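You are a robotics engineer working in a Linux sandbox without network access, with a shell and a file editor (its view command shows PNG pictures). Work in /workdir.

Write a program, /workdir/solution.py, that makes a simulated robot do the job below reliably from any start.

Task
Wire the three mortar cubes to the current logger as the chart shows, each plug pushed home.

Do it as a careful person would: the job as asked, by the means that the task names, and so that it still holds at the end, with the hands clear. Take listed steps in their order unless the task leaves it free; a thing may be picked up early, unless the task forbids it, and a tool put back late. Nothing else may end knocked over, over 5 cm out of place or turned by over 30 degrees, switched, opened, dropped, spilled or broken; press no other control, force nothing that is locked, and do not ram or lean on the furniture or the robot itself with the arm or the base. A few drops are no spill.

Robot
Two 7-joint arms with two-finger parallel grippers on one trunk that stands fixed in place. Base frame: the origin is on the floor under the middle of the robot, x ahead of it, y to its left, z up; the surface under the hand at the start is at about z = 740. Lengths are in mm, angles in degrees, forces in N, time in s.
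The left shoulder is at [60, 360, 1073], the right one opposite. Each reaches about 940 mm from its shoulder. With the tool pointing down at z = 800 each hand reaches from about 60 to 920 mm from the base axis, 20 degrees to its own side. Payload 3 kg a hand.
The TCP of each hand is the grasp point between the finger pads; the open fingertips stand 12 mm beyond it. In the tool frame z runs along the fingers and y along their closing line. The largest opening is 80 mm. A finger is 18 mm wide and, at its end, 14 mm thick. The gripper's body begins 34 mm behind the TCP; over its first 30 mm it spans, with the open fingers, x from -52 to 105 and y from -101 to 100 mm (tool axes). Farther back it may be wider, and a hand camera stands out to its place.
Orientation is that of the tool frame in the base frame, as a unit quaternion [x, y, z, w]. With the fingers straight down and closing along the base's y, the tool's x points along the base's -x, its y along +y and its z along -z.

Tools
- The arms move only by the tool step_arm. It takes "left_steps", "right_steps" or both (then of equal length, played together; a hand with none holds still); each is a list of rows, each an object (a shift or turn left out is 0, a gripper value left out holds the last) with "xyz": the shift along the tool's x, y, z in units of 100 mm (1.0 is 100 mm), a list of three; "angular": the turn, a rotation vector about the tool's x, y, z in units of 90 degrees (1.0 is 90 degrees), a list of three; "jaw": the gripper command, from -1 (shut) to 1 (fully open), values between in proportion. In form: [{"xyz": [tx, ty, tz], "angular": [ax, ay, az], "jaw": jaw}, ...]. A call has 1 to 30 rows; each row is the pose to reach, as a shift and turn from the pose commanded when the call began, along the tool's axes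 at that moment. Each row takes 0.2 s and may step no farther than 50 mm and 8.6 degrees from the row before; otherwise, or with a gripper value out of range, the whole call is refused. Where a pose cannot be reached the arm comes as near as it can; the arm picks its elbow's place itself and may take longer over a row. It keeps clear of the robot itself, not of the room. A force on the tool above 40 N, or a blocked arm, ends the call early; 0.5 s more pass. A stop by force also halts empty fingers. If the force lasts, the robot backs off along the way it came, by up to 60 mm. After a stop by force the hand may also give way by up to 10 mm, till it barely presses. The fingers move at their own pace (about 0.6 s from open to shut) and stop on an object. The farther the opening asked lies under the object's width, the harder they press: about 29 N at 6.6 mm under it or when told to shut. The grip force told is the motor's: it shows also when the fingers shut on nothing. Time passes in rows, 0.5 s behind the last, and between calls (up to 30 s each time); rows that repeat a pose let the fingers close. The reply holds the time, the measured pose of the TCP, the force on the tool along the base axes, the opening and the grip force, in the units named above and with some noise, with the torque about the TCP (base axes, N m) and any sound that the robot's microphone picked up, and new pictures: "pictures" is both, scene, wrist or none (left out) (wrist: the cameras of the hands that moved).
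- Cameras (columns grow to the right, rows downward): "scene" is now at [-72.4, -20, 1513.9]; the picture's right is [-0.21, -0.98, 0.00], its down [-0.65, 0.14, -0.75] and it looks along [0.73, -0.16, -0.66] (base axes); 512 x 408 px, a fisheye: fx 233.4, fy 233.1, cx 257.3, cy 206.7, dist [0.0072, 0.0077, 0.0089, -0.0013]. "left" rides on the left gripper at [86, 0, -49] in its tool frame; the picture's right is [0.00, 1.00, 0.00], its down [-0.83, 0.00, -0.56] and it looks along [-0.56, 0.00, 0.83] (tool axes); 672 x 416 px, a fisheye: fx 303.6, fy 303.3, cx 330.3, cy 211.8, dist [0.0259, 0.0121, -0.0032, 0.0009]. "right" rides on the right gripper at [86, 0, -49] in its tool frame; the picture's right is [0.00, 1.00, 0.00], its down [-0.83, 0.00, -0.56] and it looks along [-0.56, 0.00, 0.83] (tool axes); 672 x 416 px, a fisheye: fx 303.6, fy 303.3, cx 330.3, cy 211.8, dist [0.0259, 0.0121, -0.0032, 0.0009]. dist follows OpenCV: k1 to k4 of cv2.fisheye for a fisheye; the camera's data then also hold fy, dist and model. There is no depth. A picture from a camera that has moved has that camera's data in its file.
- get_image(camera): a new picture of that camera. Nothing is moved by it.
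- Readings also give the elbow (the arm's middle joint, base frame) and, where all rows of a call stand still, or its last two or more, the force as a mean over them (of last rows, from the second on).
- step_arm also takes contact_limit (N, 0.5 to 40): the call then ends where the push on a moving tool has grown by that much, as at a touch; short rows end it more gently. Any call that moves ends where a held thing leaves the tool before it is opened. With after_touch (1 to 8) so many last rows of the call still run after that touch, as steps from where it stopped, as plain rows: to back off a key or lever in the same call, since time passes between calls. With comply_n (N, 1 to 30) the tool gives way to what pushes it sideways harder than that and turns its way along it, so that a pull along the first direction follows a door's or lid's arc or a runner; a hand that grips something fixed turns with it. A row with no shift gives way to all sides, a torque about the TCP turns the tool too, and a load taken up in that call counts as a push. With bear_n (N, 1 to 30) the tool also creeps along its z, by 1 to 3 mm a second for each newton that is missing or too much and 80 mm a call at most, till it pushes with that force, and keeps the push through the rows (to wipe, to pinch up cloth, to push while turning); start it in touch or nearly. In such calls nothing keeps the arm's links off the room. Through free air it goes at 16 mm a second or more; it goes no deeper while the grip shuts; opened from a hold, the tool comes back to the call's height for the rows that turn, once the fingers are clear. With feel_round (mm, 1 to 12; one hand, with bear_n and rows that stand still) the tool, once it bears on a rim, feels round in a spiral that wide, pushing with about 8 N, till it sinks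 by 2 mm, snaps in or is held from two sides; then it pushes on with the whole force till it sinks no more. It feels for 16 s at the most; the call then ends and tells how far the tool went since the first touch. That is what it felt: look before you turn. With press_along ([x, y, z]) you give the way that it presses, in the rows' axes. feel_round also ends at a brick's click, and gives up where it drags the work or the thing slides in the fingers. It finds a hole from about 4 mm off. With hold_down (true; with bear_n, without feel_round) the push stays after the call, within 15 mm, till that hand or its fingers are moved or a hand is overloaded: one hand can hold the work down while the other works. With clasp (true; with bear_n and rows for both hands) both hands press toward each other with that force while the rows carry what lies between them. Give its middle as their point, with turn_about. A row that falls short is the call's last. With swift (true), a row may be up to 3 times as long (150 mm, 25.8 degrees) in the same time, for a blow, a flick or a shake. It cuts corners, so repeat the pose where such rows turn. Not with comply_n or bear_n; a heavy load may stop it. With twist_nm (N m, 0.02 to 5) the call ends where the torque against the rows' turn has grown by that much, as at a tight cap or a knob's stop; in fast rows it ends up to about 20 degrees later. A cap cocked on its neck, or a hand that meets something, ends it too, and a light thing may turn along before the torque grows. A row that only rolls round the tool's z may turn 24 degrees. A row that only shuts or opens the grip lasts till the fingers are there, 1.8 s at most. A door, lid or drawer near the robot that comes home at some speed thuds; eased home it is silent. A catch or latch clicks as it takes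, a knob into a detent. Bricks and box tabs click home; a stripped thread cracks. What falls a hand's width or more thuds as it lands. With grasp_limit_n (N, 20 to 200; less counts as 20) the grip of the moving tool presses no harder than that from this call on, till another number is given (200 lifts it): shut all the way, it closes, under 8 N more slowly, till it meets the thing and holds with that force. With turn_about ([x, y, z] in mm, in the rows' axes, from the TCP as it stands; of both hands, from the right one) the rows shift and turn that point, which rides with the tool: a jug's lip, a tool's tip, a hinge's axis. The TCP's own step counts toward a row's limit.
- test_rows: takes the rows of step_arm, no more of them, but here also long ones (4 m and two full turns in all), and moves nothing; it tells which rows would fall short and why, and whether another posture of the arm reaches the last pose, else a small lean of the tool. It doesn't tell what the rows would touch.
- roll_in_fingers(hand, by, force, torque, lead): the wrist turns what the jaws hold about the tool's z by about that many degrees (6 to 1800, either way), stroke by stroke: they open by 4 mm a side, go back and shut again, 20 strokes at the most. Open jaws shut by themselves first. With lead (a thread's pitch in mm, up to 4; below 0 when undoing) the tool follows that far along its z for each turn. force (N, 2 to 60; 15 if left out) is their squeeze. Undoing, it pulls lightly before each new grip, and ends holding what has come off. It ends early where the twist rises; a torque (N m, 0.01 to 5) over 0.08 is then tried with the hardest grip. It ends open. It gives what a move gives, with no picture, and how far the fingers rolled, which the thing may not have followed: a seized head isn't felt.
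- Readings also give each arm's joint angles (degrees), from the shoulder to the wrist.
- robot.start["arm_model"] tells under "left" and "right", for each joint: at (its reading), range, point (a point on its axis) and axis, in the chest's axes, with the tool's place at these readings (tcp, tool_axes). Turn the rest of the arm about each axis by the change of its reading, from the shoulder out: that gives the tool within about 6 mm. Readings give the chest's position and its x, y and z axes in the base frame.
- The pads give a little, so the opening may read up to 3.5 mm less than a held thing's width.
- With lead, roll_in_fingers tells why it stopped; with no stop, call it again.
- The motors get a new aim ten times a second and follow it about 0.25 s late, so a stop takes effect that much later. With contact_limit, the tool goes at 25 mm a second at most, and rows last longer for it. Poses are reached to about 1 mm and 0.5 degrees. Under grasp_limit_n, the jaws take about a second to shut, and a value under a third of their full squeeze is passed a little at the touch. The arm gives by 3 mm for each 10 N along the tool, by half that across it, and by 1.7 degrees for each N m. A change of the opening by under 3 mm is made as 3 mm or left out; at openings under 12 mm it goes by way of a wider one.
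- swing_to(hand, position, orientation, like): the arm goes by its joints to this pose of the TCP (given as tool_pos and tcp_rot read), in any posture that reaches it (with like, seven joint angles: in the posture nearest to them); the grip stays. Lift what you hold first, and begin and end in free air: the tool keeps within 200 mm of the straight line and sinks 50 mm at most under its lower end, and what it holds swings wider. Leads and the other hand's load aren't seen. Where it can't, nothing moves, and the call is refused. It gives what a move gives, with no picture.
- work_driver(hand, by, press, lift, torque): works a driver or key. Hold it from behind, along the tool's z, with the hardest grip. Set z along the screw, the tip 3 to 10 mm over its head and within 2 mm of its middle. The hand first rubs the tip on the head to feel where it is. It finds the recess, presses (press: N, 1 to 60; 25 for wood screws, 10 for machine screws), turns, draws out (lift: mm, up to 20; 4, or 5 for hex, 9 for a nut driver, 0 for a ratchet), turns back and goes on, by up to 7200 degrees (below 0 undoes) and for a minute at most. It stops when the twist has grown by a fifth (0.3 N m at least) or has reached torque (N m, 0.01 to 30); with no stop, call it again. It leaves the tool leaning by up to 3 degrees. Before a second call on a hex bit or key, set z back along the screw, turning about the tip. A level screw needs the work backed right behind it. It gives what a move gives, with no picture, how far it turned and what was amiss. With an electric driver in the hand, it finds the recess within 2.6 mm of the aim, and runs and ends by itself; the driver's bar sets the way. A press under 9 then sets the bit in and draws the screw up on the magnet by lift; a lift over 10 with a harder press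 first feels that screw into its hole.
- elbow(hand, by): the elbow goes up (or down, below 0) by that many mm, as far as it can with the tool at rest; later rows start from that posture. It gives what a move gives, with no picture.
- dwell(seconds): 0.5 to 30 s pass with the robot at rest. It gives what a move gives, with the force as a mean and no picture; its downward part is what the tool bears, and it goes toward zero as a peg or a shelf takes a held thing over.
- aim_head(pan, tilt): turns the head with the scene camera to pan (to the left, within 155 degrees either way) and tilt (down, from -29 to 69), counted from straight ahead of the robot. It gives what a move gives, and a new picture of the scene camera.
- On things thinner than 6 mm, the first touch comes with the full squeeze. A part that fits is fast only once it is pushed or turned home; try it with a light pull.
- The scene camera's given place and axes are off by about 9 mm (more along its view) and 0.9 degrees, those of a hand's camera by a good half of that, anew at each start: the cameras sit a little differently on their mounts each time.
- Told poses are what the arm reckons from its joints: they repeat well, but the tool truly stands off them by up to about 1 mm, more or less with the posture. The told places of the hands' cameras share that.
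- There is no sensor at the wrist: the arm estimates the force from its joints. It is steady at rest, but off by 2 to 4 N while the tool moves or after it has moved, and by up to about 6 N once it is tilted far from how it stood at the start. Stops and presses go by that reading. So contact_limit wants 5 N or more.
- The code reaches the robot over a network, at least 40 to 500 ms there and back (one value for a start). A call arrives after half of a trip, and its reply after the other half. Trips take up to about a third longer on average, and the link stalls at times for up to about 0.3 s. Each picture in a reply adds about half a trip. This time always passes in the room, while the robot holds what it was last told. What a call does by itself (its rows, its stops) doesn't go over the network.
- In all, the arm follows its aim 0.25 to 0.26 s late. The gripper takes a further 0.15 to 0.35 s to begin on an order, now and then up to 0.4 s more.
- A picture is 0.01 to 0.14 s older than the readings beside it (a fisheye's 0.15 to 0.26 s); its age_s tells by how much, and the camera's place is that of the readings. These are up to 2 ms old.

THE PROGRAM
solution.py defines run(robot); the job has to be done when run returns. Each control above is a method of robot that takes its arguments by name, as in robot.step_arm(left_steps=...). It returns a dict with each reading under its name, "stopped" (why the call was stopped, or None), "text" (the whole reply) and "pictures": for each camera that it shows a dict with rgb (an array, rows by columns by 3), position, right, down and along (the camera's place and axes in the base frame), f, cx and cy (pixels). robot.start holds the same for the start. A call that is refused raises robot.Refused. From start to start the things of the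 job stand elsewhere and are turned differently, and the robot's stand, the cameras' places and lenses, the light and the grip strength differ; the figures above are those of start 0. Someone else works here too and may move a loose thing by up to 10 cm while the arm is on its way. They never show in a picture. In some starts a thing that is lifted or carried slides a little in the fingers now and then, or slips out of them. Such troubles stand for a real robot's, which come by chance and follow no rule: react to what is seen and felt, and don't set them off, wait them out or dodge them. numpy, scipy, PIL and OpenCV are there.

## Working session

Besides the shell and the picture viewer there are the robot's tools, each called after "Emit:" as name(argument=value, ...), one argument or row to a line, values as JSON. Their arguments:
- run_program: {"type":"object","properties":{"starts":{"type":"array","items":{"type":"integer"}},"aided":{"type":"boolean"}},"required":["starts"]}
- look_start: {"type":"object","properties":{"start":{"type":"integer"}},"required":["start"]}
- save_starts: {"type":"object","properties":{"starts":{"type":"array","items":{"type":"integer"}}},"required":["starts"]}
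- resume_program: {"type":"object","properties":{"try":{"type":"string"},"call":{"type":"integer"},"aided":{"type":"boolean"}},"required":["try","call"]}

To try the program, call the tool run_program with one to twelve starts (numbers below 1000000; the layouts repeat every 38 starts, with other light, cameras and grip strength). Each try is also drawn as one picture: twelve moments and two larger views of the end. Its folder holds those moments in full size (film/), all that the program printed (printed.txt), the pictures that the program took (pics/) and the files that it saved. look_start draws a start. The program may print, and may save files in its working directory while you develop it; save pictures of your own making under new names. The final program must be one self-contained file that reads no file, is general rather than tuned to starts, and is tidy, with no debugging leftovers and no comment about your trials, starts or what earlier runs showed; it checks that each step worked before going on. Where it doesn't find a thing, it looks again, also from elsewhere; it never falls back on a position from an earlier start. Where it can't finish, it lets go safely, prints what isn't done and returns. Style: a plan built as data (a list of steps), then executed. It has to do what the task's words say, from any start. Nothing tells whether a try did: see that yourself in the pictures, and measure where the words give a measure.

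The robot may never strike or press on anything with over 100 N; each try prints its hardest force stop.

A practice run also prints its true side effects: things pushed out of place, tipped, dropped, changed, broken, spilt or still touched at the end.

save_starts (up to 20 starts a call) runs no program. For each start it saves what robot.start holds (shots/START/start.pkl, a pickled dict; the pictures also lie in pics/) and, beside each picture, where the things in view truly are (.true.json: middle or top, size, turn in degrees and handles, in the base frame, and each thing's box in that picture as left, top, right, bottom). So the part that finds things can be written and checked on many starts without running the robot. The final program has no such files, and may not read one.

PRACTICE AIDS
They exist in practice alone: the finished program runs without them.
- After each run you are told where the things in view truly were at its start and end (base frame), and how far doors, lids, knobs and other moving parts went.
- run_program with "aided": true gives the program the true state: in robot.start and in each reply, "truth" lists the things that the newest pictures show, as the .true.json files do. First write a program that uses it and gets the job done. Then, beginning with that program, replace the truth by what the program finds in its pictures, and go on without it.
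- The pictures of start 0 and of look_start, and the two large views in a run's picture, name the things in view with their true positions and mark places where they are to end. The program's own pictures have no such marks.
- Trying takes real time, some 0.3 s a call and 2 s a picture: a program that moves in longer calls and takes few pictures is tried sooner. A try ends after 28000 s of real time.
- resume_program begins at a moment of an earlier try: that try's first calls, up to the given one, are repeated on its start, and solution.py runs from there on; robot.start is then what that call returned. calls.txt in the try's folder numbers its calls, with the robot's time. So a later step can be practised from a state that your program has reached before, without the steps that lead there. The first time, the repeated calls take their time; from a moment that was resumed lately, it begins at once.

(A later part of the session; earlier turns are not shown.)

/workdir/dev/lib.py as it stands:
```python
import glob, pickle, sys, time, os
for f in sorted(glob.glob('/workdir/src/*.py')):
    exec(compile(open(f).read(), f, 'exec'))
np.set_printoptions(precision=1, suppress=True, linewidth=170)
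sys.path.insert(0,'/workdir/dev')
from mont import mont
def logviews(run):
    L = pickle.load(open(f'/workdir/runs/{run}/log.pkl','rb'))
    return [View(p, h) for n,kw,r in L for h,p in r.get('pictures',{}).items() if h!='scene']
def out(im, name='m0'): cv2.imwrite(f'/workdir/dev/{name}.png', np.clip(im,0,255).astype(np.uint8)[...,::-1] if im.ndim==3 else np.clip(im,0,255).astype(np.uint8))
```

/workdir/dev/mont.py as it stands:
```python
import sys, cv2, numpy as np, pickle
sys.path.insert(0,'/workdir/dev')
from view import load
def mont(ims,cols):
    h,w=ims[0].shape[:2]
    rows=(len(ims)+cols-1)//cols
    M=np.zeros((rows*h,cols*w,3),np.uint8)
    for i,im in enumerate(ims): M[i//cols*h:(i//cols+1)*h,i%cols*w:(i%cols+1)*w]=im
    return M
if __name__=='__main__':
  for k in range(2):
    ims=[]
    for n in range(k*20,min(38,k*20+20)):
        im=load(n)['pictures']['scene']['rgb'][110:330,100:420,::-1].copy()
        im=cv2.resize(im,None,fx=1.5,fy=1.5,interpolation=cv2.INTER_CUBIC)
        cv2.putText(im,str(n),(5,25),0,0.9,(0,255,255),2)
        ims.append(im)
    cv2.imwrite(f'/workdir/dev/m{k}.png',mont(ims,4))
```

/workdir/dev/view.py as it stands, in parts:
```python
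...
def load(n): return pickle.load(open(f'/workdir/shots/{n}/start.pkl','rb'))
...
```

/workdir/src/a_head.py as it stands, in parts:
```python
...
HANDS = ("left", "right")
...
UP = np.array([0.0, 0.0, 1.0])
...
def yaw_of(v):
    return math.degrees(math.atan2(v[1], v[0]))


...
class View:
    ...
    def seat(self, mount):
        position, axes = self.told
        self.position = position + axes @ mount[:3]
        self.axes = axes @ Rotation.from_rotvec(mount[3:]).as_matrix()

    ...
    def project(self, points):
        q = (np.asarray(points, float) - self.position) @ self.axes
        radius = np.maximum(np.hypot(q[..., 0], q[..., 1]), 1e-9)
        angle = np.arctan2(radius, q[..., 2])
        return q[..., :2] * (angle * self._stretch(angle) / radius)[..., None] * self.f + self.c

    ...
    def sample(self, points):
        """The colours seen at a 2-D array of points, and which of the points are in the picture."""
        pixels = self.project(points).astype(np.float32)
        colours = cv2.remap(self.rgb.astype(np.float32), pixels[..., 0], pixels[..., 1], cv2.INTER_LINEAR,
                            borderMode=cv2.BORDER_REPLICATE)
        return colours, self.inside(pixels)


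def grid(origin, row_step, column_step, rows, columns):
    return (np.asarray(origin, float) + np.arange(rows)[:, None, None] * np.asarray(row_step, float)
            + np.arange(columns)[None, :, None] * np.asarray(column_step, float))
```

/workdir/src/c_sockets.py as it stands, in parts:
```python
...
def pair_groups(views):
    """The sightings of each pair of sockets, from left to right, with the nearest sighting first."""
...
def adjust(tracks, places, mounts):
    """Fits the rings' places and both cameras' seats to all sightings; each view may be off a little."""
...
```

Emit:
run_program(
  starts=[0,1,2,3,4,5,6,7,8,9,10,11],
)

```text
start 0: the program ran to its end; ended at 24 s after 9 calls; force stops 0; side effects: none; picture: runs/008_start0/film.png
truly, at the start (base frame, mm): red lead middle [423.0, 198.0, 742.0]; red plug middle [421.0, 4.0, 746.0], turned 6.0 degrees; red plug middle [461.0, 8.0, 746.0], turned 6.0 degrees; black lead middle [524.0, 205.0, 742.0]; black plug middle [515.0, 12.0, 746.0], turned 3.0 degrees; black plug middle [555.0, 14.0, 746.0], turned 3.0 degrees; red lead middle [624.0, 194.0, 742.0]; red plug middle [610.0, 11.0, 746.0], turned -14.0 degrees; red plug middle [648.0, 1.0, 746.0], turned -14.0 degrees; black lead middle [537.0, -249.0, 742.0]; black plug middle [520.0, -56.0, 746.0], turned -1.0 degrees; black plug middle [560.0, -56.0, 746.0], turned 0.0 degrees; red lead middle [512.0, -339.0, 743.0]; red plug middle [509.0, -145.0, 746.0], turned -5.0 degrees; red plug middle [549.0, -149.0, 746.0], turned -5.0 degrees; black lead middle [598.0, -373.0, 742.0]
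truly, at the end (base frame, mm): red lead middle [423.0, 198.0, 742.0]; red plug middle [421.0, 4.0, 746.0], turned 6.0 degrees; red plug middle [461.0, 8.0, 746.0], turned 6.0 degrees; black lead middle [524.0, 205.0, 742.0]; black plug middle [515.0, 12.0, 746.0], turned 3.0 degrees; black plug middle [555.0, 14.0, 746.0], turned 3.0 degrees; red lead middle [624.0, 194.0, 742.0]; red plug middle [610.0, 11.0, 746.0], turned -14.0 degrees; red plug middle [648.0, 1.0, 746.0], turned -14.0 degrees; black lead middle [537.0, -249.0, 742.0]; black plug middle [520.0, -56.0, 746.0], turned -1.0 degrees; black plug middle [560.0, -56.0, 746.0], turned 0.0 degrees; red lead middle [512.0, -339.0, 743.0]; red plug middle [509.0, -145.0, 746.0], turned -5.0 degrees; red plug middle [549.0, -149.0, 746.0], turned -5.0 degrees; black lead middle [598.0, -373.0, 742.0]

start 1: the program ran to its end; ended at 26 s after 9 calls; force stops 0; side effects: none; picture: runs/008_start1/film.png
truly, at the start (base frame, mm): red lead middle [455.0, 171.0, 742.0]; red plug middle [413.0, -18.0, 746.0], turned -6.0 degrees; red plug middle [453.0, -23.0, 746.0], turned -6.0 degrees; black lead middle [630.0, 263.0, 743.0]; black plug middle [513.0, 108.0, 746.0], turned -16.0 degrees; black plug middle [550.0, 90.0, 746.0], turned -30.0 degrees; red lead middle [611.0, 199.0, 743.0]; red plug middle [621.0, 17.0, 746.0], turned 8.0 degrees; red plug middle [664.0, 3.0, 746.0], turned 10.0 degrees; black lead middle [420.0, -186.0, 741.0]; black plug middle [524.0, -23.0, 746.0], turned -38.0 degrees; black plug middle [556.0, -48.0, 746.0], turned -38.0 degrees; red lead middle [461.0, -433.0, 742.0]; red plug middle [518.0, -248.0, 746.0], turned -23.0 degrees; red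 plug middle [555.0, -264.0, 746.0], turned -23.0 degrees; black lead middle [659.0, -327.0, 742.0]
truly, at the end (base frame, mm): red lead middle [455.0, 171.0, 742.0]; red plug middle [413.0, -18.0, 746.0], turned -6.0 degrees; red plug middle [453.0, -23.0, 746.0], turned -6.0 degrees; black lead middle [630.0, 263.0, 743.0]; black plug middle [513.0, 108.0, 746.0], turned -16.0 degrees; black plug middle [550.0, 90.0, 746.0], turned -30.0 degrees; red lead middle [611.0, 199.0, 743.0]; red plug middle [621.0, 17.0, 746.0], turned 8.0 degrees; red plug middle [664.0, 3.0, 746.0], turned 10.0 degrees; black lead middle [420.0, -186.0, 741.0]; black plug middle [524.0, -23.0, 746.0], turned -38.0 degrees; black plug middle [556.0, -48.0, 746.0], turned -38.0 degrees; red lead middle [461.0, -433.0, 742.0]; red plug middle [518.0, -248.0, 746.0], turned -23.0 degrees; red plug middle [555.0, -264.0, 746.0], turned -23.0 degrees; black lead middle [659.0, -327.0, 742.0]

start 2: the program ran to its end; ended at 23 s after 9 calls; force stops 0; side effects: none; picture: runs/008_start2/film.png
truly, at the start (base frame, mm): red lead middle [544.0, 253.0, 743.0]; red plug middle [476.0, 71.0, 746.0], turned -14.0 degrees; red plug middle [516.0, 63.0, 746.0], turned -9.0 degrees; black lead middle [574.0, 169.0, 743.0]; black plug middle [516.0, -23.0, 746.0], turned -7.0 degrees; black plug middle [558.0, -14.0, 746.0], turned -4.0 degrees; red lead middle [623.0, 171.0, 743.0]; red plug middle [647.0, -21.0, 746.0], turned 10.0 degrees; red plug middle [686.0, -12.0, 746.0], turned 15.0 degrees; black lead middle [390.0, -249.0, 652.0]; black plug middle [481.0, -148.0, 746.0], turned 138.0 degrees; black plug middle [504.0, -177.0, 746.0], turned 132.0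 degrees; red lead middle [581.0, -375.0, 742.0]; red plug middle [557.0, -183.0, 746.0], turned 1.0 degrees; red plug middle [597.0, -182.0, 746.0], turned 1.0 degrees; black lead middle [668.0, -332.0, 742.0]
truly, at the end (base frame, mm): red lead middle [544.0, 253.0, 743.0]; red plug middle [476.0, 71.0, 746.0], turned -14.0 degrees; red plug middle [516.0, 63.0, 746.0], turned -9.0 degrees; black lead middle [574.0, 169.0, 743.0]; black plug middle [516.0, -23.0, 746.0], turned -7.0 degrees; black plug middle [558.0, -14.0, 746.0], turned -4.0 degrees; red lead middle [623.0, 171.0, 743.0]; red plug middle [647.0, -21.0, 746.0], turned 10.0 degrees; red plug middle [686.0, -12.0, 746.0], turned 15.0 degrees; black lead middle [390.0, -249.0, 652.0]; black plug middle [480.0, -148.0, 746.0], turned 138.0 degrees; black plug middle [504.0, -177.0, 746.0], turned 131.0 degrees; red lead middle [581.0, -375.0, 742.0]; red plug middle [557.0, -183.0, 746.0], turned 1.0 degrees; red plug middle [597.0, -182.0, 746.0], turned 1.0 degrees; black lead middle [668.0, -332.0, 742.0]

start 3: the program ran to its end; ended at 28 s after 9 calls; force stops 0; side effects: none; picture: runs/008_start3/film.png
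truly, at the start (base frame, mm): red lead middle [548.0, 230.0, 743.0]; red plug middle [421.0, 84.0, 746.0], turned -29.0 degrees; red plug middle [454.0, 62.0, 746.0], turned -34.0 degrees; black lead middle [520.0, 300.0, 743.0]; black plug middle [516.0, 107.0, 746.0], turned -85.0 degrees; black plug middle [558.0, 111.0, 746.0], turned -10.0 degrees; red lead middle [657.0, 247.0, 742.0]; red plug middle [627.0, 57.0, 746.0], turned -3.0 degrees; red plug middle [666.0, 53.0, 746.0], turned -2.0 degrees; black lead middle [519.0, -239.0, 751.0]; black plug middle [437.0, -70.0, 746.0], turned -160.0 degrees; black plug middle [471.0, -51.0, 746.0], turned -168.0 degrees; red lead middle [525.0, -186.0, 742.0]; red plug middle [512.0, 8.0, 746.0], turned 3.0 degrees; red plug middle [553.0, 5.0, 746.0], turned -8.0 degrees; black lead middle [550.0, -289.0, 743.0]
truly, at the end (base frame, mm): red lead middle [548.0, 230.0, 743.0]; red plug middle [421.0, 84.0, 746.0], turned -29.0 degrees; red plug middle [454.0, 62.0, 746.0], turned -34.0 degrees; black lead middle [520.0, 300.0, 743.0]; black plug middle [516.0, 107.0, 746.0], turned -85.0 degrees; black plug middle [558.0, 111.0, 746.0], turned -10.0 degrees; red lead middle [657.0, 247.0, 742.0]; red plug middle [627.0, 57.0, 746.0], turned -3.0 degrees; red plug middle [666.0, 53.0, 746.0], turned -2.0 degrees; black lead middle [519.0, -239.0, 751.0]; black plug middle [437.0, -70.0, 746.0], turned -160.0 degrees; black plug middle [471.0, -51.0, 746.0], turned -168.0 degrees; red lead middle [525.0, -186.0, 742.0]; red plug middle [512.0, 8.0, 746.0], turned 3.0 degrees; red plug middle [553.0, 5.0, 746.0], turned -8.0 degrees; black lead middle [550.0, -289.0, 743.0]

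start 4: the program ran to its end; ended at 21 s after 9 calls; force stops 0; side effects: none; picture: runs/008_start4/film.png
truly, at the start (base frame, mm): red lead middle [398.0, 285.0, 669.0]; red plug middle [492.0, 171.0, 746.0], turned 37.0 degrees; red plug middle [518.0, 199.0, 746.0], turned 51.0 degrees; black lead middle [590.0, 346.0, 744.0]; black plug middle [572.0, 161.0, 746.0], turned 10.0 degrees; black plug middle [609.0, 151.0, 746.0], turned 8.0 degrees; red lead middle [631.0, 307.0, 743.0]; red plug middle [690.0, 124.0, 746.0], turned 24.0 degrees; red plug middle [728.0, 139.0, 746.0], turned 25.0 degrees; black lead middle [383.0, -40.0, 630.0]; black plug middle [463.0, 45.0, 748.0], turned 119.0 degrees; black plug middle [484.0, 21.0, 746.0], turned 138.0 degrees; red lead middle [691.0, -122.0, 744.0]; red plug middle [593.0, 34.0, 746.0], turned 23.0 degrees; red plug middle [629.0, 50.0, 746.0], turned 25.0 degrees; black lead middle [644.0, -224.0, 742.0]
truly, at the end (base frame, mm): red lead middle [398.0, 285.0, 669.0]; red plug middle [492.0, 171.0, 746.0], turned 37.0 degrees; red plug middle [518.0, 199.0, 746.0], turned 51.0 degrees; black lead middle [590.0, 346.0, 744.0]; black plug middle [572.0, 161.0, 746.0], turned 10.0 degrees; black plug middle [609.0, 151.0, 746.0], turned 8.0 degrees; red lead middle [631.0, 307.0, 743.0]; red plug middle [690.0, 124.0, 746.0], turned 24.0 degrees; red plug middle [728.0, 139.0, 746.0], turned 25.0 degrees; black lead middle [383.0, -40.0, 630.0]; black plug middle [463.0, 45.0, 748.0], turned 119.0 degrees; black plug middle [484.0, 21.0, 746.0], turned 138.0 degrees; red lead middle [691.0, -122.0, 744.0]; red plug middle [593.0, 34.0, 746.0], turned 23.0 degrees;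 red plug middle [629.0, 50.0, 746.0], turned 25.0 degrees; black lead middle [644.0, -224.0, 742.0]

start 5: the program ran to its end; ended at 22 s after 9 calls; force stops 0; side effects: none; picture: runs/008_start5/film.png
truly, at the start (base frame, mm): red lead middle [411.0, 235.0, 742.0]; red plug middle [401.0, 42.0, 746.0], turned 3.0 degrees; red plug middle [441.0, 44.0, 746.0], turned 3.0 degrees; black lead middle [580.0, 232.0, 742.0]; black plug middle [502.0, 55.0, 746.0], turned -17.0 degrees; black plug middle [540.0, 42.0, 746.0], turned -17.0 degrees; red lead middle [668.0, 284.0, 785.0]; red plug middle [597.0, 131.0, 746.0], turned -30.0 degrees; red plug middle [631.0, 110.0, 746.0], turned -26.0 degrees; black lead middle [425.0, -305.0, 742.0]; black plug middle [399.0, -113.0, 746.0], turned 2.0 degrees; black plug middle [439.0, -112.0, 746.0], turned 2.0 degrees; red lead middle [616.0, -316.0, 742.0]; red plug middle [510.0, -155.0, 746.0], turned 28.0 degrees; red plug middle [545.0, -136.0, 746.0], turned 28.0 degrees; black lead middle [640.0, -230.0, 743.0]
truly, at the end (base frame, mm): red lead middle [411.0, 235.0, 742.0]; red plug middle [401.0, 42.0, 746.0], turned 3.0 degrees; red plug middle [441.0, 44.0, 746.0], turned 3.0 degrees; black lead middle [580.0, 232.0, 742.0]; black plug middle [502.0, 55.0, 746.0], turned -17.0 degrees; black plug middle [540.0, 42.0, 746.0], turned -17.0 degrees; red lead middle [668.0, 284.0, 785.0]; red plug middle [597.0, 131.0, 746.0], turned -30.0 degrees; red plug middle [631.0, 110.0, 746.0], turned -26.0 degrees; black lead middle [425.0, -305.0, 742.0]; black plug middle [399.0, -113.0, 746.0], turned 2.0 degrees; black plug middle [439.0, -112.0, 746.0], turned 2.0 degrees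; red lead middle [616.0, -316.0, 742.0]; red plug middle [510.0, -155.0, 746.0], turned 28.0 degrees; red plug middle [545.0, -136.0, 746.0], turned 28.0 degrees; black lead middle [640.0, -230.0, 743.0]

start 6: the program ran to its end; ended at 27 s after 9 calls; force stops 0; side effects: none; picture: runs/008_start6/film.png
truly, at the start (base frame, mm): red lead middle [363.0, 220.0, 742.0]; red plug middle [397.0, 29.0, 746.0], turned 16.0 degrees; red plug middle [435.0, 40.0, 746.0], turned 16.0 degrees; black lead middle [492.0, 134.0, 742.0]; black plug middle [468.0, -57.0, 746.0], turned -1.0 degrees; black plug middle [508.0, -58.0, 746.0], turned -1.0 degrees; red lead middle [587.0, 135.0, 742.0]; red plug middle [555.0, -35.0, 746.0], turned -31.0 degrees; red plug middle [588.0, -57.0, 746.0], turned -31.0 degrees; black lead middle [473.0, -375.0, 743.0]; black plug middle [389.0, -217.0, 746.0], turned 8.0 degrees; black plug middle [418.0, -180.0, 746.0], turned 18.0 degrees; red lead middle [483.0, -401.0, 743.0]; red plug middle [474.0, -212.0, 746.0], turned -3.0 degrees; red plug middle [511.0, -207.0, 746.0], turned 2.0 degrees; black lead middle [540.0, -310.0, 743.0]
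truly, at the end (base frame, mm): red lead middle [363.0, 220.0, 742.0]; red plug middle [397.0, 29.0, 746.0], turned 16.0 degrees; red plug middle [435.0, 40.0, 746.0], turned 16.0 degrees; black lead middle [492.0, 134.0, 742.0]; black plug middle [468.0, -57.0, 746.0], turned -1.0 degrees; black plug middle [508.0, -58.0, 746.0], turned -1.0 degrees; red lead middle [587.0, 135.0, 742.0]; red plug middle [555.0, -35.0, 746.0], turned -31.0 degrees; red plug middle [588.0, -57.0, 746.0], turned -31.0 degrees; black lead middle [473.0, -375.0, 743.0]; black plug middle [389.0, -217.0, 746.0], turned 8.0 degrees; black plug middle [418.0, -180.0, 746.0], turned 18.0 degrees; red lead middle [483.0, -401.0, 743.0]; red plug middle [474.0, -212.0, 746.0], turned -3.0 degrees; red plug middle [511.0, -207.0, 746.0], turned 2.0 degrees; black lead middle [540.0, -310.0, 743.0]

start 7: the program ran to its end; ended at 27 s after 9 calls; force stops 0; side effects: none; picture: runs/008_start7/film.png
truly, at the start (base frame, mm): red lead middle [502.0, 194.0, 742.0]; red plug middle [525.0, 2.0, 746.0], turned 14.0 degrees; red plug middle [564.0, 11.0, 746.0], turned 13.0 degrees; black lead middle [677.0, 182.0, 742.0]; black plug middle [606.0, 2.0, 746.0], turned -15.0 degrees; black plug middle [644.0, -9.0, 746.0], turned -15.0 degrees; red lead middle [730.0, 153.0, 743.0]; red plug middle [719.0, -30.0, 746.0], turned -14.0 degrees; red plug middle [757.0, -40.0, 746.0], turned -13.0 degrees; black lead middle [437.0, -222.0, 638.0]; black plug middle [519.0, -127.0, 746.0], turned 139.0 degrees; black plug middle [541.0, -157.0, 746.0], turned 141.0 degrees; red lead middle [639.0, -412.0, 742.0]; red plug middle [597.0, -223.0, 746.0], turned 7.0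 degrees; red plug middle [636.0, -218.0, 746.0], turned 7.0 degrees; black lead middle [723.0, -324.0, 742.0]
truly, at the end (base frame, mm): red lead middle [502.0, 194.0, 742.0]; red plug middle [525.0, 2.0, 746.0], turned 14.0 degrees; red plug middle [564.0, 11.0, 746.0], turned 13.0 degrees; black lead middle [677.0, 182.0, 742.0]; black plug middle [606.0, 2.0, 746.0], turned -15.0 degrees; black plug middle [644.0, -9.0, 746.0], turned -15.0 degrees; red lead middle [730.0, 153.0, 743.0]; red plug middle [719.0, -30.0, 746.0], turned -14.0 degrees; red plug middle [757.0, -40.0, 746.0], turned -13.0 degrees; black lead middle [437.0, -222.0, 638.0]; black plug middle [519.0, -127.0, 746.0], turned 139.0 degrees; black plug middle [541.0, -157.0, 746.0], turned 141.0 degrees; red lead middle [639.0, -412.0, 742.0]; red plug middle [597.0, -223.0, 746.0], turned 7.0 degrees; red plug middle [636.0, -218.0, 746.0], turned 7.0 degrees; black lead middle [723.0, -324.0, 742.0]

start 8: the program ran to its end; ended at 21 s after 9 calls; force stops 0; side effects: none; picture: runs/008_start8/film.png
truly, at the start (base frame, mm): red lead middle [444.0, 271.0, 741.0]; red plug middle [463.0, 79.0, 746.0], turned -180.0 degrees; red plug middle [502.0, 87.0, 746.0], turned 12.0 degrees; black lead middle [628.0, 382.0, 742.0]; black plug middle [581.0, 195.0, 746.0], turned -8.0 degrees; black plug middle [620.0, 189.0, 746.0], turned -8.0 degrees; red lead middle [679.0, 348.0, 744.0]; red plug middle [670.0, 160.0, 746.0], turned -2.0 degrees; red plug middle [709.0, 158.0, 746.0], turned 33.0 degrees; black lead middle [562.0, -236.0, 742.0]; black plug middle [467.0, -68.0, 746.0], turned 24.0 degrees; black plug middle [504.0, -52.0, 746.0],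 turned 25.0 degrees; red lead middle [599.0, -113.0, 743.0]; red plug middle [598.0, 94.0, 746.0], turned 3.0 degrees; red plug middle [617.0, 54.0, 746.0], turned 13.0 degrees; black lead middle [717.0, -224.0, 742.0]
truly, at the end (base frame, mm): red lead middle [444.0, 271.0, 741.0]; red plug middle [463.0, 79.0, 746.0], turned -180.0 degrees; red plug middle [502.0, 87.0, 746.0], turned 12.0 degrees; black lead middle [628.0, 382.0, 742.0]; black plug middle [581.0, 195.0, 746.0], turned -8.0 degrees; black plug middle [620.0, 189.0, 746.0], turned -8.0 degrees; red lead middle [679.0, 348.0, 744.0]; red plug middle [670.0, 160.0, 746.0], turned -2.0 degrees; red plug middle [709.0, 158.0, 746.0], turned 33.0 degrees; black lead middle [562.0, -236.0, 742.0]; black plug middle [467.0, -68.0, 746.0], turned 24.0 degrees; black plug middle [504.0, -52.0, 746.0], turned 25.0 degrees; red lead middle [599.0, -113.0, 743.0]; red plug middle [598.0, 94.0, 746.0], turned 3.0 degrees; red plug middle [617.0, 54.0, 746.0], turned 13.0 degrees; black lead middle [717.0, -224.0, 742.0]

start 9: the program ran to its end; ended at 22 s after 9 calls; force stops 0; side effects: none; picture: runs/008_start9/film.png
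truly, at the start (base frame, mm): red lead middle [510.0, 295.0, 742.0]; red plug middle [421.0, 122.0, 746.0], turned -21.0 degrees; red plug middle [459.0, 110.0, 746.0], turned -23.0 degrees; black lead middle [644.0, 281.0, 743.0]; black plug middle [528.0, 135.0, 746.0], turned -40.0 degrees; black plug middle [559.0, 109.0, 746.0], turned -41.0 degrees; red lead middle [615.0, 265.0, 743.0]; red plug middle [636.0, 74.0, 746.0], turned 12.0 degrees; red plug middle [675.0, 80.0, 746.0], turned 13.0 degrees; black lead middle [335.0, -94.0, 625.0]; black plug middle [409.0, -3.0, 746.0], turned -44.0 degrees; black plug middle [427.0, -31.0, 746.0], turned -59.0 degrees; red lead middle [435.0, -246.0, 742.0]; red plug middle [495.0, -62.0, 746.0], turned -25.0 degrees; red plug middle [531.0, -79.0, 746.0], turned -27.0 degrees; black lead middle [632.0, -221.0, 742.0]
truly, at the end (base frame, mm): red lead middle [510.0, 295.0, 742.0]; red plug middle [421.0, 122.0, 746.0], turned -21.0 degrees; red plug middle [459.0, 110.0, 746.0], turned -23.0 degrees; black lead middle [644.0, 281.0, 743.0]; black plug middle [528.0, 135.0, 746.0], turned -40.0 degrees; black plug middle [559.0, 109.0, 746.0], turned -41.0 degrees; red lead middle [615.0, 265.0, 743.0]; red plug middle [636.0, 74.0, 746.0], turned 12.0 degrees; red plug middle [675.0, 80.0, 746.0], turned 13.0 degrees; black lead middle [335.0, -94.0, 625.0]; black plug middle [409.0, -3.0, 746.0], turned -44.0 degrees; black plug middle [427.0, -31.0, 746.0], turned -59.0 degrees; red lead middle [435.0, -246.0, 742.0]; red plug middle [495.0, -62.0, 746.0], turned -25.0 degrees; red plug middle [531.0, -79.0, 746.0], turned -27.0 degrees; black lead middle [632.0, -221.0, 742.0]

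start 10: the program ran to its end; ended at 29 s after 9 calls; force stops 0; side effects: none; picture: runs/008_start10/film.png
truly, at the start (base frame, mm): red lead middle [471.0, 226.0, 742.0]; red plug middle [394.0, 49.0, 746.0], turned -17.0 degrees; red plug middle [432.0, 37.0, 746.0], turned -13.0 degrees; black lead middle [385.0, 128.0, 743.0]; black plug middle [414.0, -57.0, 746.0], turned 13.0 degrees; black plug middle [453.0, -47.0, 746.0], turned 13.0 degrees; red lead middle [564.0, 152.0, 742.0]; red plug middle [509.0, -34.0, 746.0], turned -10.0 degrees; red plug middle [548.0, -41.0, 746.0], turned -10.0 degrees; black lead middle [441.0, -323.0, 742.0]; black plug middle [388.0, -137.0, 746.0], turned 10.0 degrees; black plug middle [427.0, -130.0, 746.0], turned 10.0 degrees; red lead middle [535.0, -433.0, 742.0]; red plug middle [476.0, -249.0, 746.0], turned 12.0 degrees; red plug middle [515.0, -241.0, 746.0], turned 17.0 degrees; black lead middle [565.0, -301.0, 744.0]
truly, at the end (base frame, mm): red lead middle [471.0, 226.0, 742.0]; red plug middle [394.0, 49.0, 746.0], turned -17.0 degrees; red plug middle [432.0, 37.0, 746.0], turned -13.0 degrees; black lead middle [385.0, 128.0, 743.0]; black plug middle [414.0, -57.0, 746.0], turned 13.0 degrees; black plug middle [453.0, -47.0, 746.0], turned 13.0 degrees; red lead middle [564.0, 152.0, 742.0]; red plug middle [509.0, -34.0, 746.0], turned -10.0 degrees; red plug middle [548.0, -41.0, 746.0], turned -10.0 degrees; black lead middle [441.0, -323.0, 742.0]; black plug middle [388.0, -137.0, 746.0], turned 10.0 degrees; black plug middle [427.0, -130.0, 746.0], turned 10.0 degrees; red lead middle [535.0, -433.0, 742.0]; red plug middle [476.0, -249.0, 746.0], turned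 12.0 degrees; red plug middle [515.0, -241.0, 746.0], turned 17.0 degrees; black lead middle [565.0, -301.0, 744.0]

start 11: the program ran to its end; ended at 23 s after 9 calls; force stops 0; side effects: none; picture: runs/008_start11/film.png
truly, at the start (base frame, mm): red lead middle [472.0, 317.0, 742.0]; red plug middle [423.0, 131.0, 746.0], turned -9.0 degrees; red plug middle [462.0, 124.0, 746.0], turned -9.0 degrees; black lead middle [558.0, 223.0, 742.0]; black plug middle [487.0, 43.0, 746.0], turned -15.0 degrees; black plug middle [525.0, 32.0, 746.0], turned -15.0 degrees; red lead middle [624.0, 278.0, 743.0]; red plug middle [582.0, 111.0, 746.0], turned -33.0 degrees; red plug middle [615.0, 89.0, 746.0], turned -32.0 degrees; black lead middle [483.0, -215.0, 742.0]; black plug middle [416.0, -32.0, 746.0], turned 16.0 degrees; black plug middle [456.0, -25.0, 746.0], turned 14.0 degrees; red lead middle [543.0, -254.0, 743.0]; red plug middle [499.0, -67.0, 746.0], turned 8.0 degrees; red plug middle [539.0, -59.0, 746.0], turned 7.0 degrees; black lead middle [621.0, -281.0, 742.0]
truly, at the end (base frame, mm): red lead middle [472.0, 317.0, 742.0]; red plug middle [423.0, 131.0, 746.0], turned -9.0 degrees; red plug middle [462.0, 124.0, 746.0], turned -9.0 degrees; black lead middle [558.0, 223.0, 742.0]; black plug middle [487.0, 43.0, 746.0], turned -15.0 degrees; black plug middle [525.0, 32.0, 746.0], turned -15.0 degrees; red lead middle [624.0, 278.0, 743.0]; red plug middle [582.0, 111.0, 746.0], turned -33.0 degrees; red plug middle [615.0, 89.0, 746.0], turned -32.0 degrees; black lead middle [483.0, -215.0, 742.0]; black plug middle [416.0, -32.0, 746.0], turned 16.0 degrees; black plug middle [456.0, -25.0, 746.0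], turned 14.0 degrees; red lead middle [543.0, -254.0, 743.0]; red plug middle [499.0, -67.0, 746.0], turned 8.0 degrees; red plug middle [539.0, -59.0, 746.0], turned 7.0 degrees; black lead middle [621.0, -281.0, 742.0]
```

```bash
cd /workdir; for s in 0 1 2 3 4 5 6 7 8 9 10 11; do echo "== $s"; grep -v '^None' runs/008_start$s/notes.txt | sed 's/array//g' | cut -c1-260; done; head -4 runs/008_start7/notes.txt | cut -c1-300
cat > dev/t7.py <<'E'
from lib import *
for s in range(12):
    V=logviews(f'008_start{s}'); t=time.time()
    groups=[g for g in pair_groups(V) if len(g)>1]
    t1=time.time()-t
    tracks=[[p['rings'][k] for p in g] for g in groups for k in (0,1)]
    P=[g[0]['places'][k] for g in groups for k in (0,1)]
    P,M=adjust(tracks,P,{h:np.zeros(6) for h in HANDS})
    e=np.array([np.linalg.norm(r['view'].project(p)-r['pixel']) for tr,p in zip(tracks,P) for r in tr])
    print(s,[len(g) for g in groups],round(t1,1),round(time.time()-t,1),'err',np.percentile(e,[50,90,100]).round(2).tolist())
    print('    ',' '.join(f"{(P[i]+P[i+1])/2}{round(yaw_of(P[i]-P[i+1])-90,1)}" for i in range(0,len(P),2)))
    pickle.dump((P,M),open(f'/workdir/dev/cal8_{s}.pkl','wb'))
E
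cd dev && python3 t7.py
```

```text
== 0
[([662. , 273.4, 803.4]), ([696.1, 156.3, 806.7]), ([686.1,  22.5, 790.7]), ([682.5, -78.2, 782.4]), ([ 684.5, -171.9,  781.9]), ([ 664.3, -299.9,  802.4])]
[ 683.5 -125.1  740. ] 662.0387673997254
== 1
[([692.1, 290.4, 803.4]), ([704.2, 145.1, 803. ]), ([688.3,  21.3, 782.9]), ([689.2, -74.1, 780.3]), ([ 693.9, -167.7,  778.7]), ([ 706.1, -307.6,  797.5])]
[693.  -73.5 740. ] 688.2850481840151
== 2
[([702.2, 268.1, 806.4]), ([740.9, 135.4, 806.6]), ([735.7,   7.1, 784.6]), ([722.4, -85.9, 785.2]), ([ 720.6, -180. ,  784.6]), ([ 700. , -305. ,  803.9])]
[721.5 -86.3 740. ] 700.0441356117288
== 3
[([686.7, 370.5, 795. ]), ([699.4, 254. , 796.1]), ([705. , 112.7, 779.6]), ([701. ,  19.5, 781.4]), ([694.2, -62.8, 786.5]), ([ 692.3, -205.8,  805.4])]
[696.8  23.1 740. ] 686.6820259142273
== 4
[([730.7, 362.9, 798. ]), ([698.3, 237. , 799.7]), ([751.5, 108.8, 780.8]), ([749.8,  15.6, 782.2]), ([756.8, -74. , 778.5]), ([ 758.2, -215.4,  797.7])]
[750.6  16.8 740. ] 698.2934263302714
== 5
[([650. , 314. , 797.6]), ([711.8, 199. , 796.9]), ([698.2,  69. , 774.5]), ([689.5, -29.4, 780.7]), ([ 686.4, -123. ,  780.2]), ([ 675.6, -259.7,  800.9])]
[688.  -27.8 740. ] 649.9589257695775
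== 6
[([626.2, 286. , 800.2]), ([656.4, 160.5, 800.4]), ([653.1,  34.7, 779.6]), ([647.2, -66.1, 781.8]), ([ 646.9, -159.9,  781. ]), ([ 625.5, -285.4,  800.3])]
[647.1 -63.8 740. ] 625.4631903347025
== 7
[([796.6, 273.5, 796.6]), ([775.3, 152. , 797.5]), ([784. ,  14.5, 779.3]), ([792.8, -71.9, 768.5]), ([ 794.7, -165.8,  767.9]), ([ 772.1, -310.4,  787.6])]
[ 788.4 -133.4  740. ] 772.1083495179528
== 8
[([706.4, 375.7, 794.4]), ([751.8, 233.4, 793.9]), ([749.3, 116.9, 773.9]), ([750. ,  22.8, 773.1]), ([750.9, -73.6, 777.5]), ([ 748. , -207.8,  796.7])]
[749.6  22.  740. ] 706.3548745593972
== 9
[([713.2, 321.8, 796.2]), ([681.7, 177.7, 798. ]), ([709.5,  60.3, 779. ]), ([705.2, -29.2, 783.6]), ([ 705.9, -123.1,  783.6]), ([ 676. , -269.6,  804.1])]
[705.6 -30.6 740. ] 676.0297246673781
== 10
[([627.6, 266.7, 792.6]), ([651.8, 152.2, 791.8]), ([641.1,  23.2, 770.6]), ([638.3, -73.1, 779.1]), ([ 634.6, -167. ,  779.6]), ([ 660.6, -296.4,  799.5])]
[639.7 -72.3 740. ] 627.637278128789
== 11
[([668.6, 355.1, 800.3]), ([680.7, 239.1, 800.4]), ([698.8, 107.2, 781.5]), ([697. ,  13.9, 782.5]), ([710.1, -79. , 779.5]), ([ 659.1, -221.2,  798.1])]
[688.8  14.  740. ] 659.0730336662325
[array([796.6, 273.5, 796.6]), array([775.3, 152. , 797.5]), array([784. ,  14.5, 779.3]), array([792.8, -71.9, 768.5]), array([ 794.7, -165.8,  767.9]), array([ 772.1, -310.4,  787.6])]
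[ 788.4 -133.4  740. ] 772.1083495179528
None [(array([-0.6, -0.1, -0.1]), array([ 0.1, -0.1, -0.1])), (array([0.3, 0.4, 0.9]), array([-0.2, -0.1, -0.2]))]
None [(array([0.1, 1.5, 0.4]), array([ 0.1, -0. , -0.1])), (array([-0.6,  0.2, -0.1]), array([ 0.2, -0.1, -0.1]))]
0 [4, 7, 9, 11, 11, 7] 3.1 4.3 err [0.09, 0.21, 1.3]
     [662.  268.1 800.3]1.5 [697.4 151.7 800.5]-3.2 [689.1  16.8 780.8]1.2 [691.1 -76.9 780.8]1.2 [ 693.  -170.8  781.1]1.1 [ 674.  -299.   801.4]2.8
1 [4, 7, 10, 12, 9, 7] 2.8 3.8 err [0.08, 0.2, 0.36]
     [693.6 289.6 800.2]-5.5 [705.1 144.  800.1]1.8 [689.4  20.1 780. ]1.6 [692.  -73.9 780.1]1.5 [ 694.6 -167.7  780.1]1.5 [ 704.4 -306.6  800.1]7.0
2 [5, 9, 10, 13, 10, 8] 3.2 4.4 err [0.1, 0.2, 0.34]
     [702.6 266.5 800.6]-1.3 [742.  133.9 800.4]3.1 [734.6   6.8 780.1]-1.3 [732.3 -87.3 780.2]-1.4 [ 730.  -181.3  780.3]-1.4 [ 708.  -305.4  800.7]-3.9
3 [5, 8, 9, 12, 9, 8] 3.9 5.1 err [0.08, 0.15, 0.27]
     [683.5 370.8 800.2]1.9 [695.5 255.7 800.1]-10.6 [704.3 116.2 780. ]-1.9 [701.1  22.6 780. ]-2.0 [697.8 -70.9 780. ]-1.8 [ 693.1 -213.5  799.8]-4.9
4 [5, 7, 9, 13, 9, 7] 3.0 4.0 err [0.12, 0.26, 0.47]
     [735.2 366.2 798.9]0.6 [704.9 241.3 799.5]2.7 [758.8 113.8 780.7]0.3 [759.4  20.1 780.9]0.3 [760.  -73.7 781.1]0.2 [ 760.1 -214.2  801.6]0.5
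5 [5, 9, 10, 13, 10, 8] 3.2 4.1 err [0.1, 0.19, 0.32]
     [647.1 309.1 800.7]10.8 [709.3 194.  800.6]-0.4 [693.3  64.3 780.6]-2.6 [688.9 -29.3 780.7]-2.7 [ 684.4 -122.8  780.8]-2.7 [ 673.4 -258.8  800.7]-13.2
6 [5, 7, 10, 12, 8, 8] 2.9 3.8 err [0.1, 0.19, 0.28]
     [627.8 278.2 799.9]16.8 [657.5 153.  800.2]-2.8 [652.8  27.8 780.7]-0.3 [652.3 -65.7 780.8]-0.3 [ 651.7 -159.5  780.8]-0.3 [ 629.3 -284.7  801.2]-21.7
7 [4, 7, 10, 9, 10, 7] 3.0 3.9 err [0.07, 0.15, 0.31]
     [796.  274.8 799.1]10.9 [775.5 153.7 799.5]-7.6 [787.5  15.2 779.8]0.9 [789.  -78.5 780.1]1.0 [ 790.6 -172.4  780.2]0.9 [ 766.6 -316.4  801.2]2.6
8 [5, 9, 9, 12, 9, 7] 3.3 4.2 err [0.1, 0.18, 2.38]
     [707.3 376.7 801.2]22.2 [751.7 234.3 801.3]8.1 [749.9 117.8 781.1]-0.6 [748.7  24.  781.2]-0.8 [747.4 -69.9 781.3]-0.9 [ 744.5 -203.9  801.5]-8.1
9 [5, 8, 11, 12, 8, 7] 3.0 3.8 err [0.09, 0.17, 41.75]
     [709.5 324.  799.2]-0.2 [680.  181.1 799.8]9.6 [708.9  63.8 780.2]0.0 [708.9 -29.8 780.4]-0.0 [ 708.8 -123.4  780.6]-0.0 [ 678.4 -269.1  801.1]3.2
10 [5, 8, 11, 13, 9, 8] 2.8 3.8 err [0.11, 0.26, 0.52]
     [617.7 262.6 799.8]20.9 [642.4 148.3 800.1]-4.0 [632.2  19.4 780. ]-2.0 [629.  -74.5 780. ]-1.9 [ 625.9 -168.4  779.9]-1.8 [ 651.7 -297.4  800. ]1.8
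11 [5, 8, 10, 11, 9, 7] 2.9 4.4 err [0.08, 0.17, 0.25]
     [679.  360.  800.8]9.7 [690.9 244.6 800.6]0.4 [710.7 113.3 780.4]-0.1 [710.6  19.4 780.3]-0.2 [710.3 -74.4 780.2]-0.1 [ 658.1 -216.5  800.3]1.3
```

```bash
cd /workdir/dev && cat > t8.py <<'E'
from lib import *
ims=[]
for s in range(12):
    V=logviews(f'008_start{s}'); P,M=pickle.load(open(f'cal8_{s}.pkl','rb'))
    for v in V: v.seat(M[v.hand])
    for v in (V[12],V[15]):
        x=P[:,0].max()+200; c=P[4:10,1].mean()
        rgb,seen=v.sample(grid((x,c+230,1060),-UP,(0,-1,0),260,460))
        ims.append(rgb)
out(mont([np.clip(i,0,255).astype(np.uint8) for i in ims],4))
E
python3 t8.py
```

```text
(no output)
```

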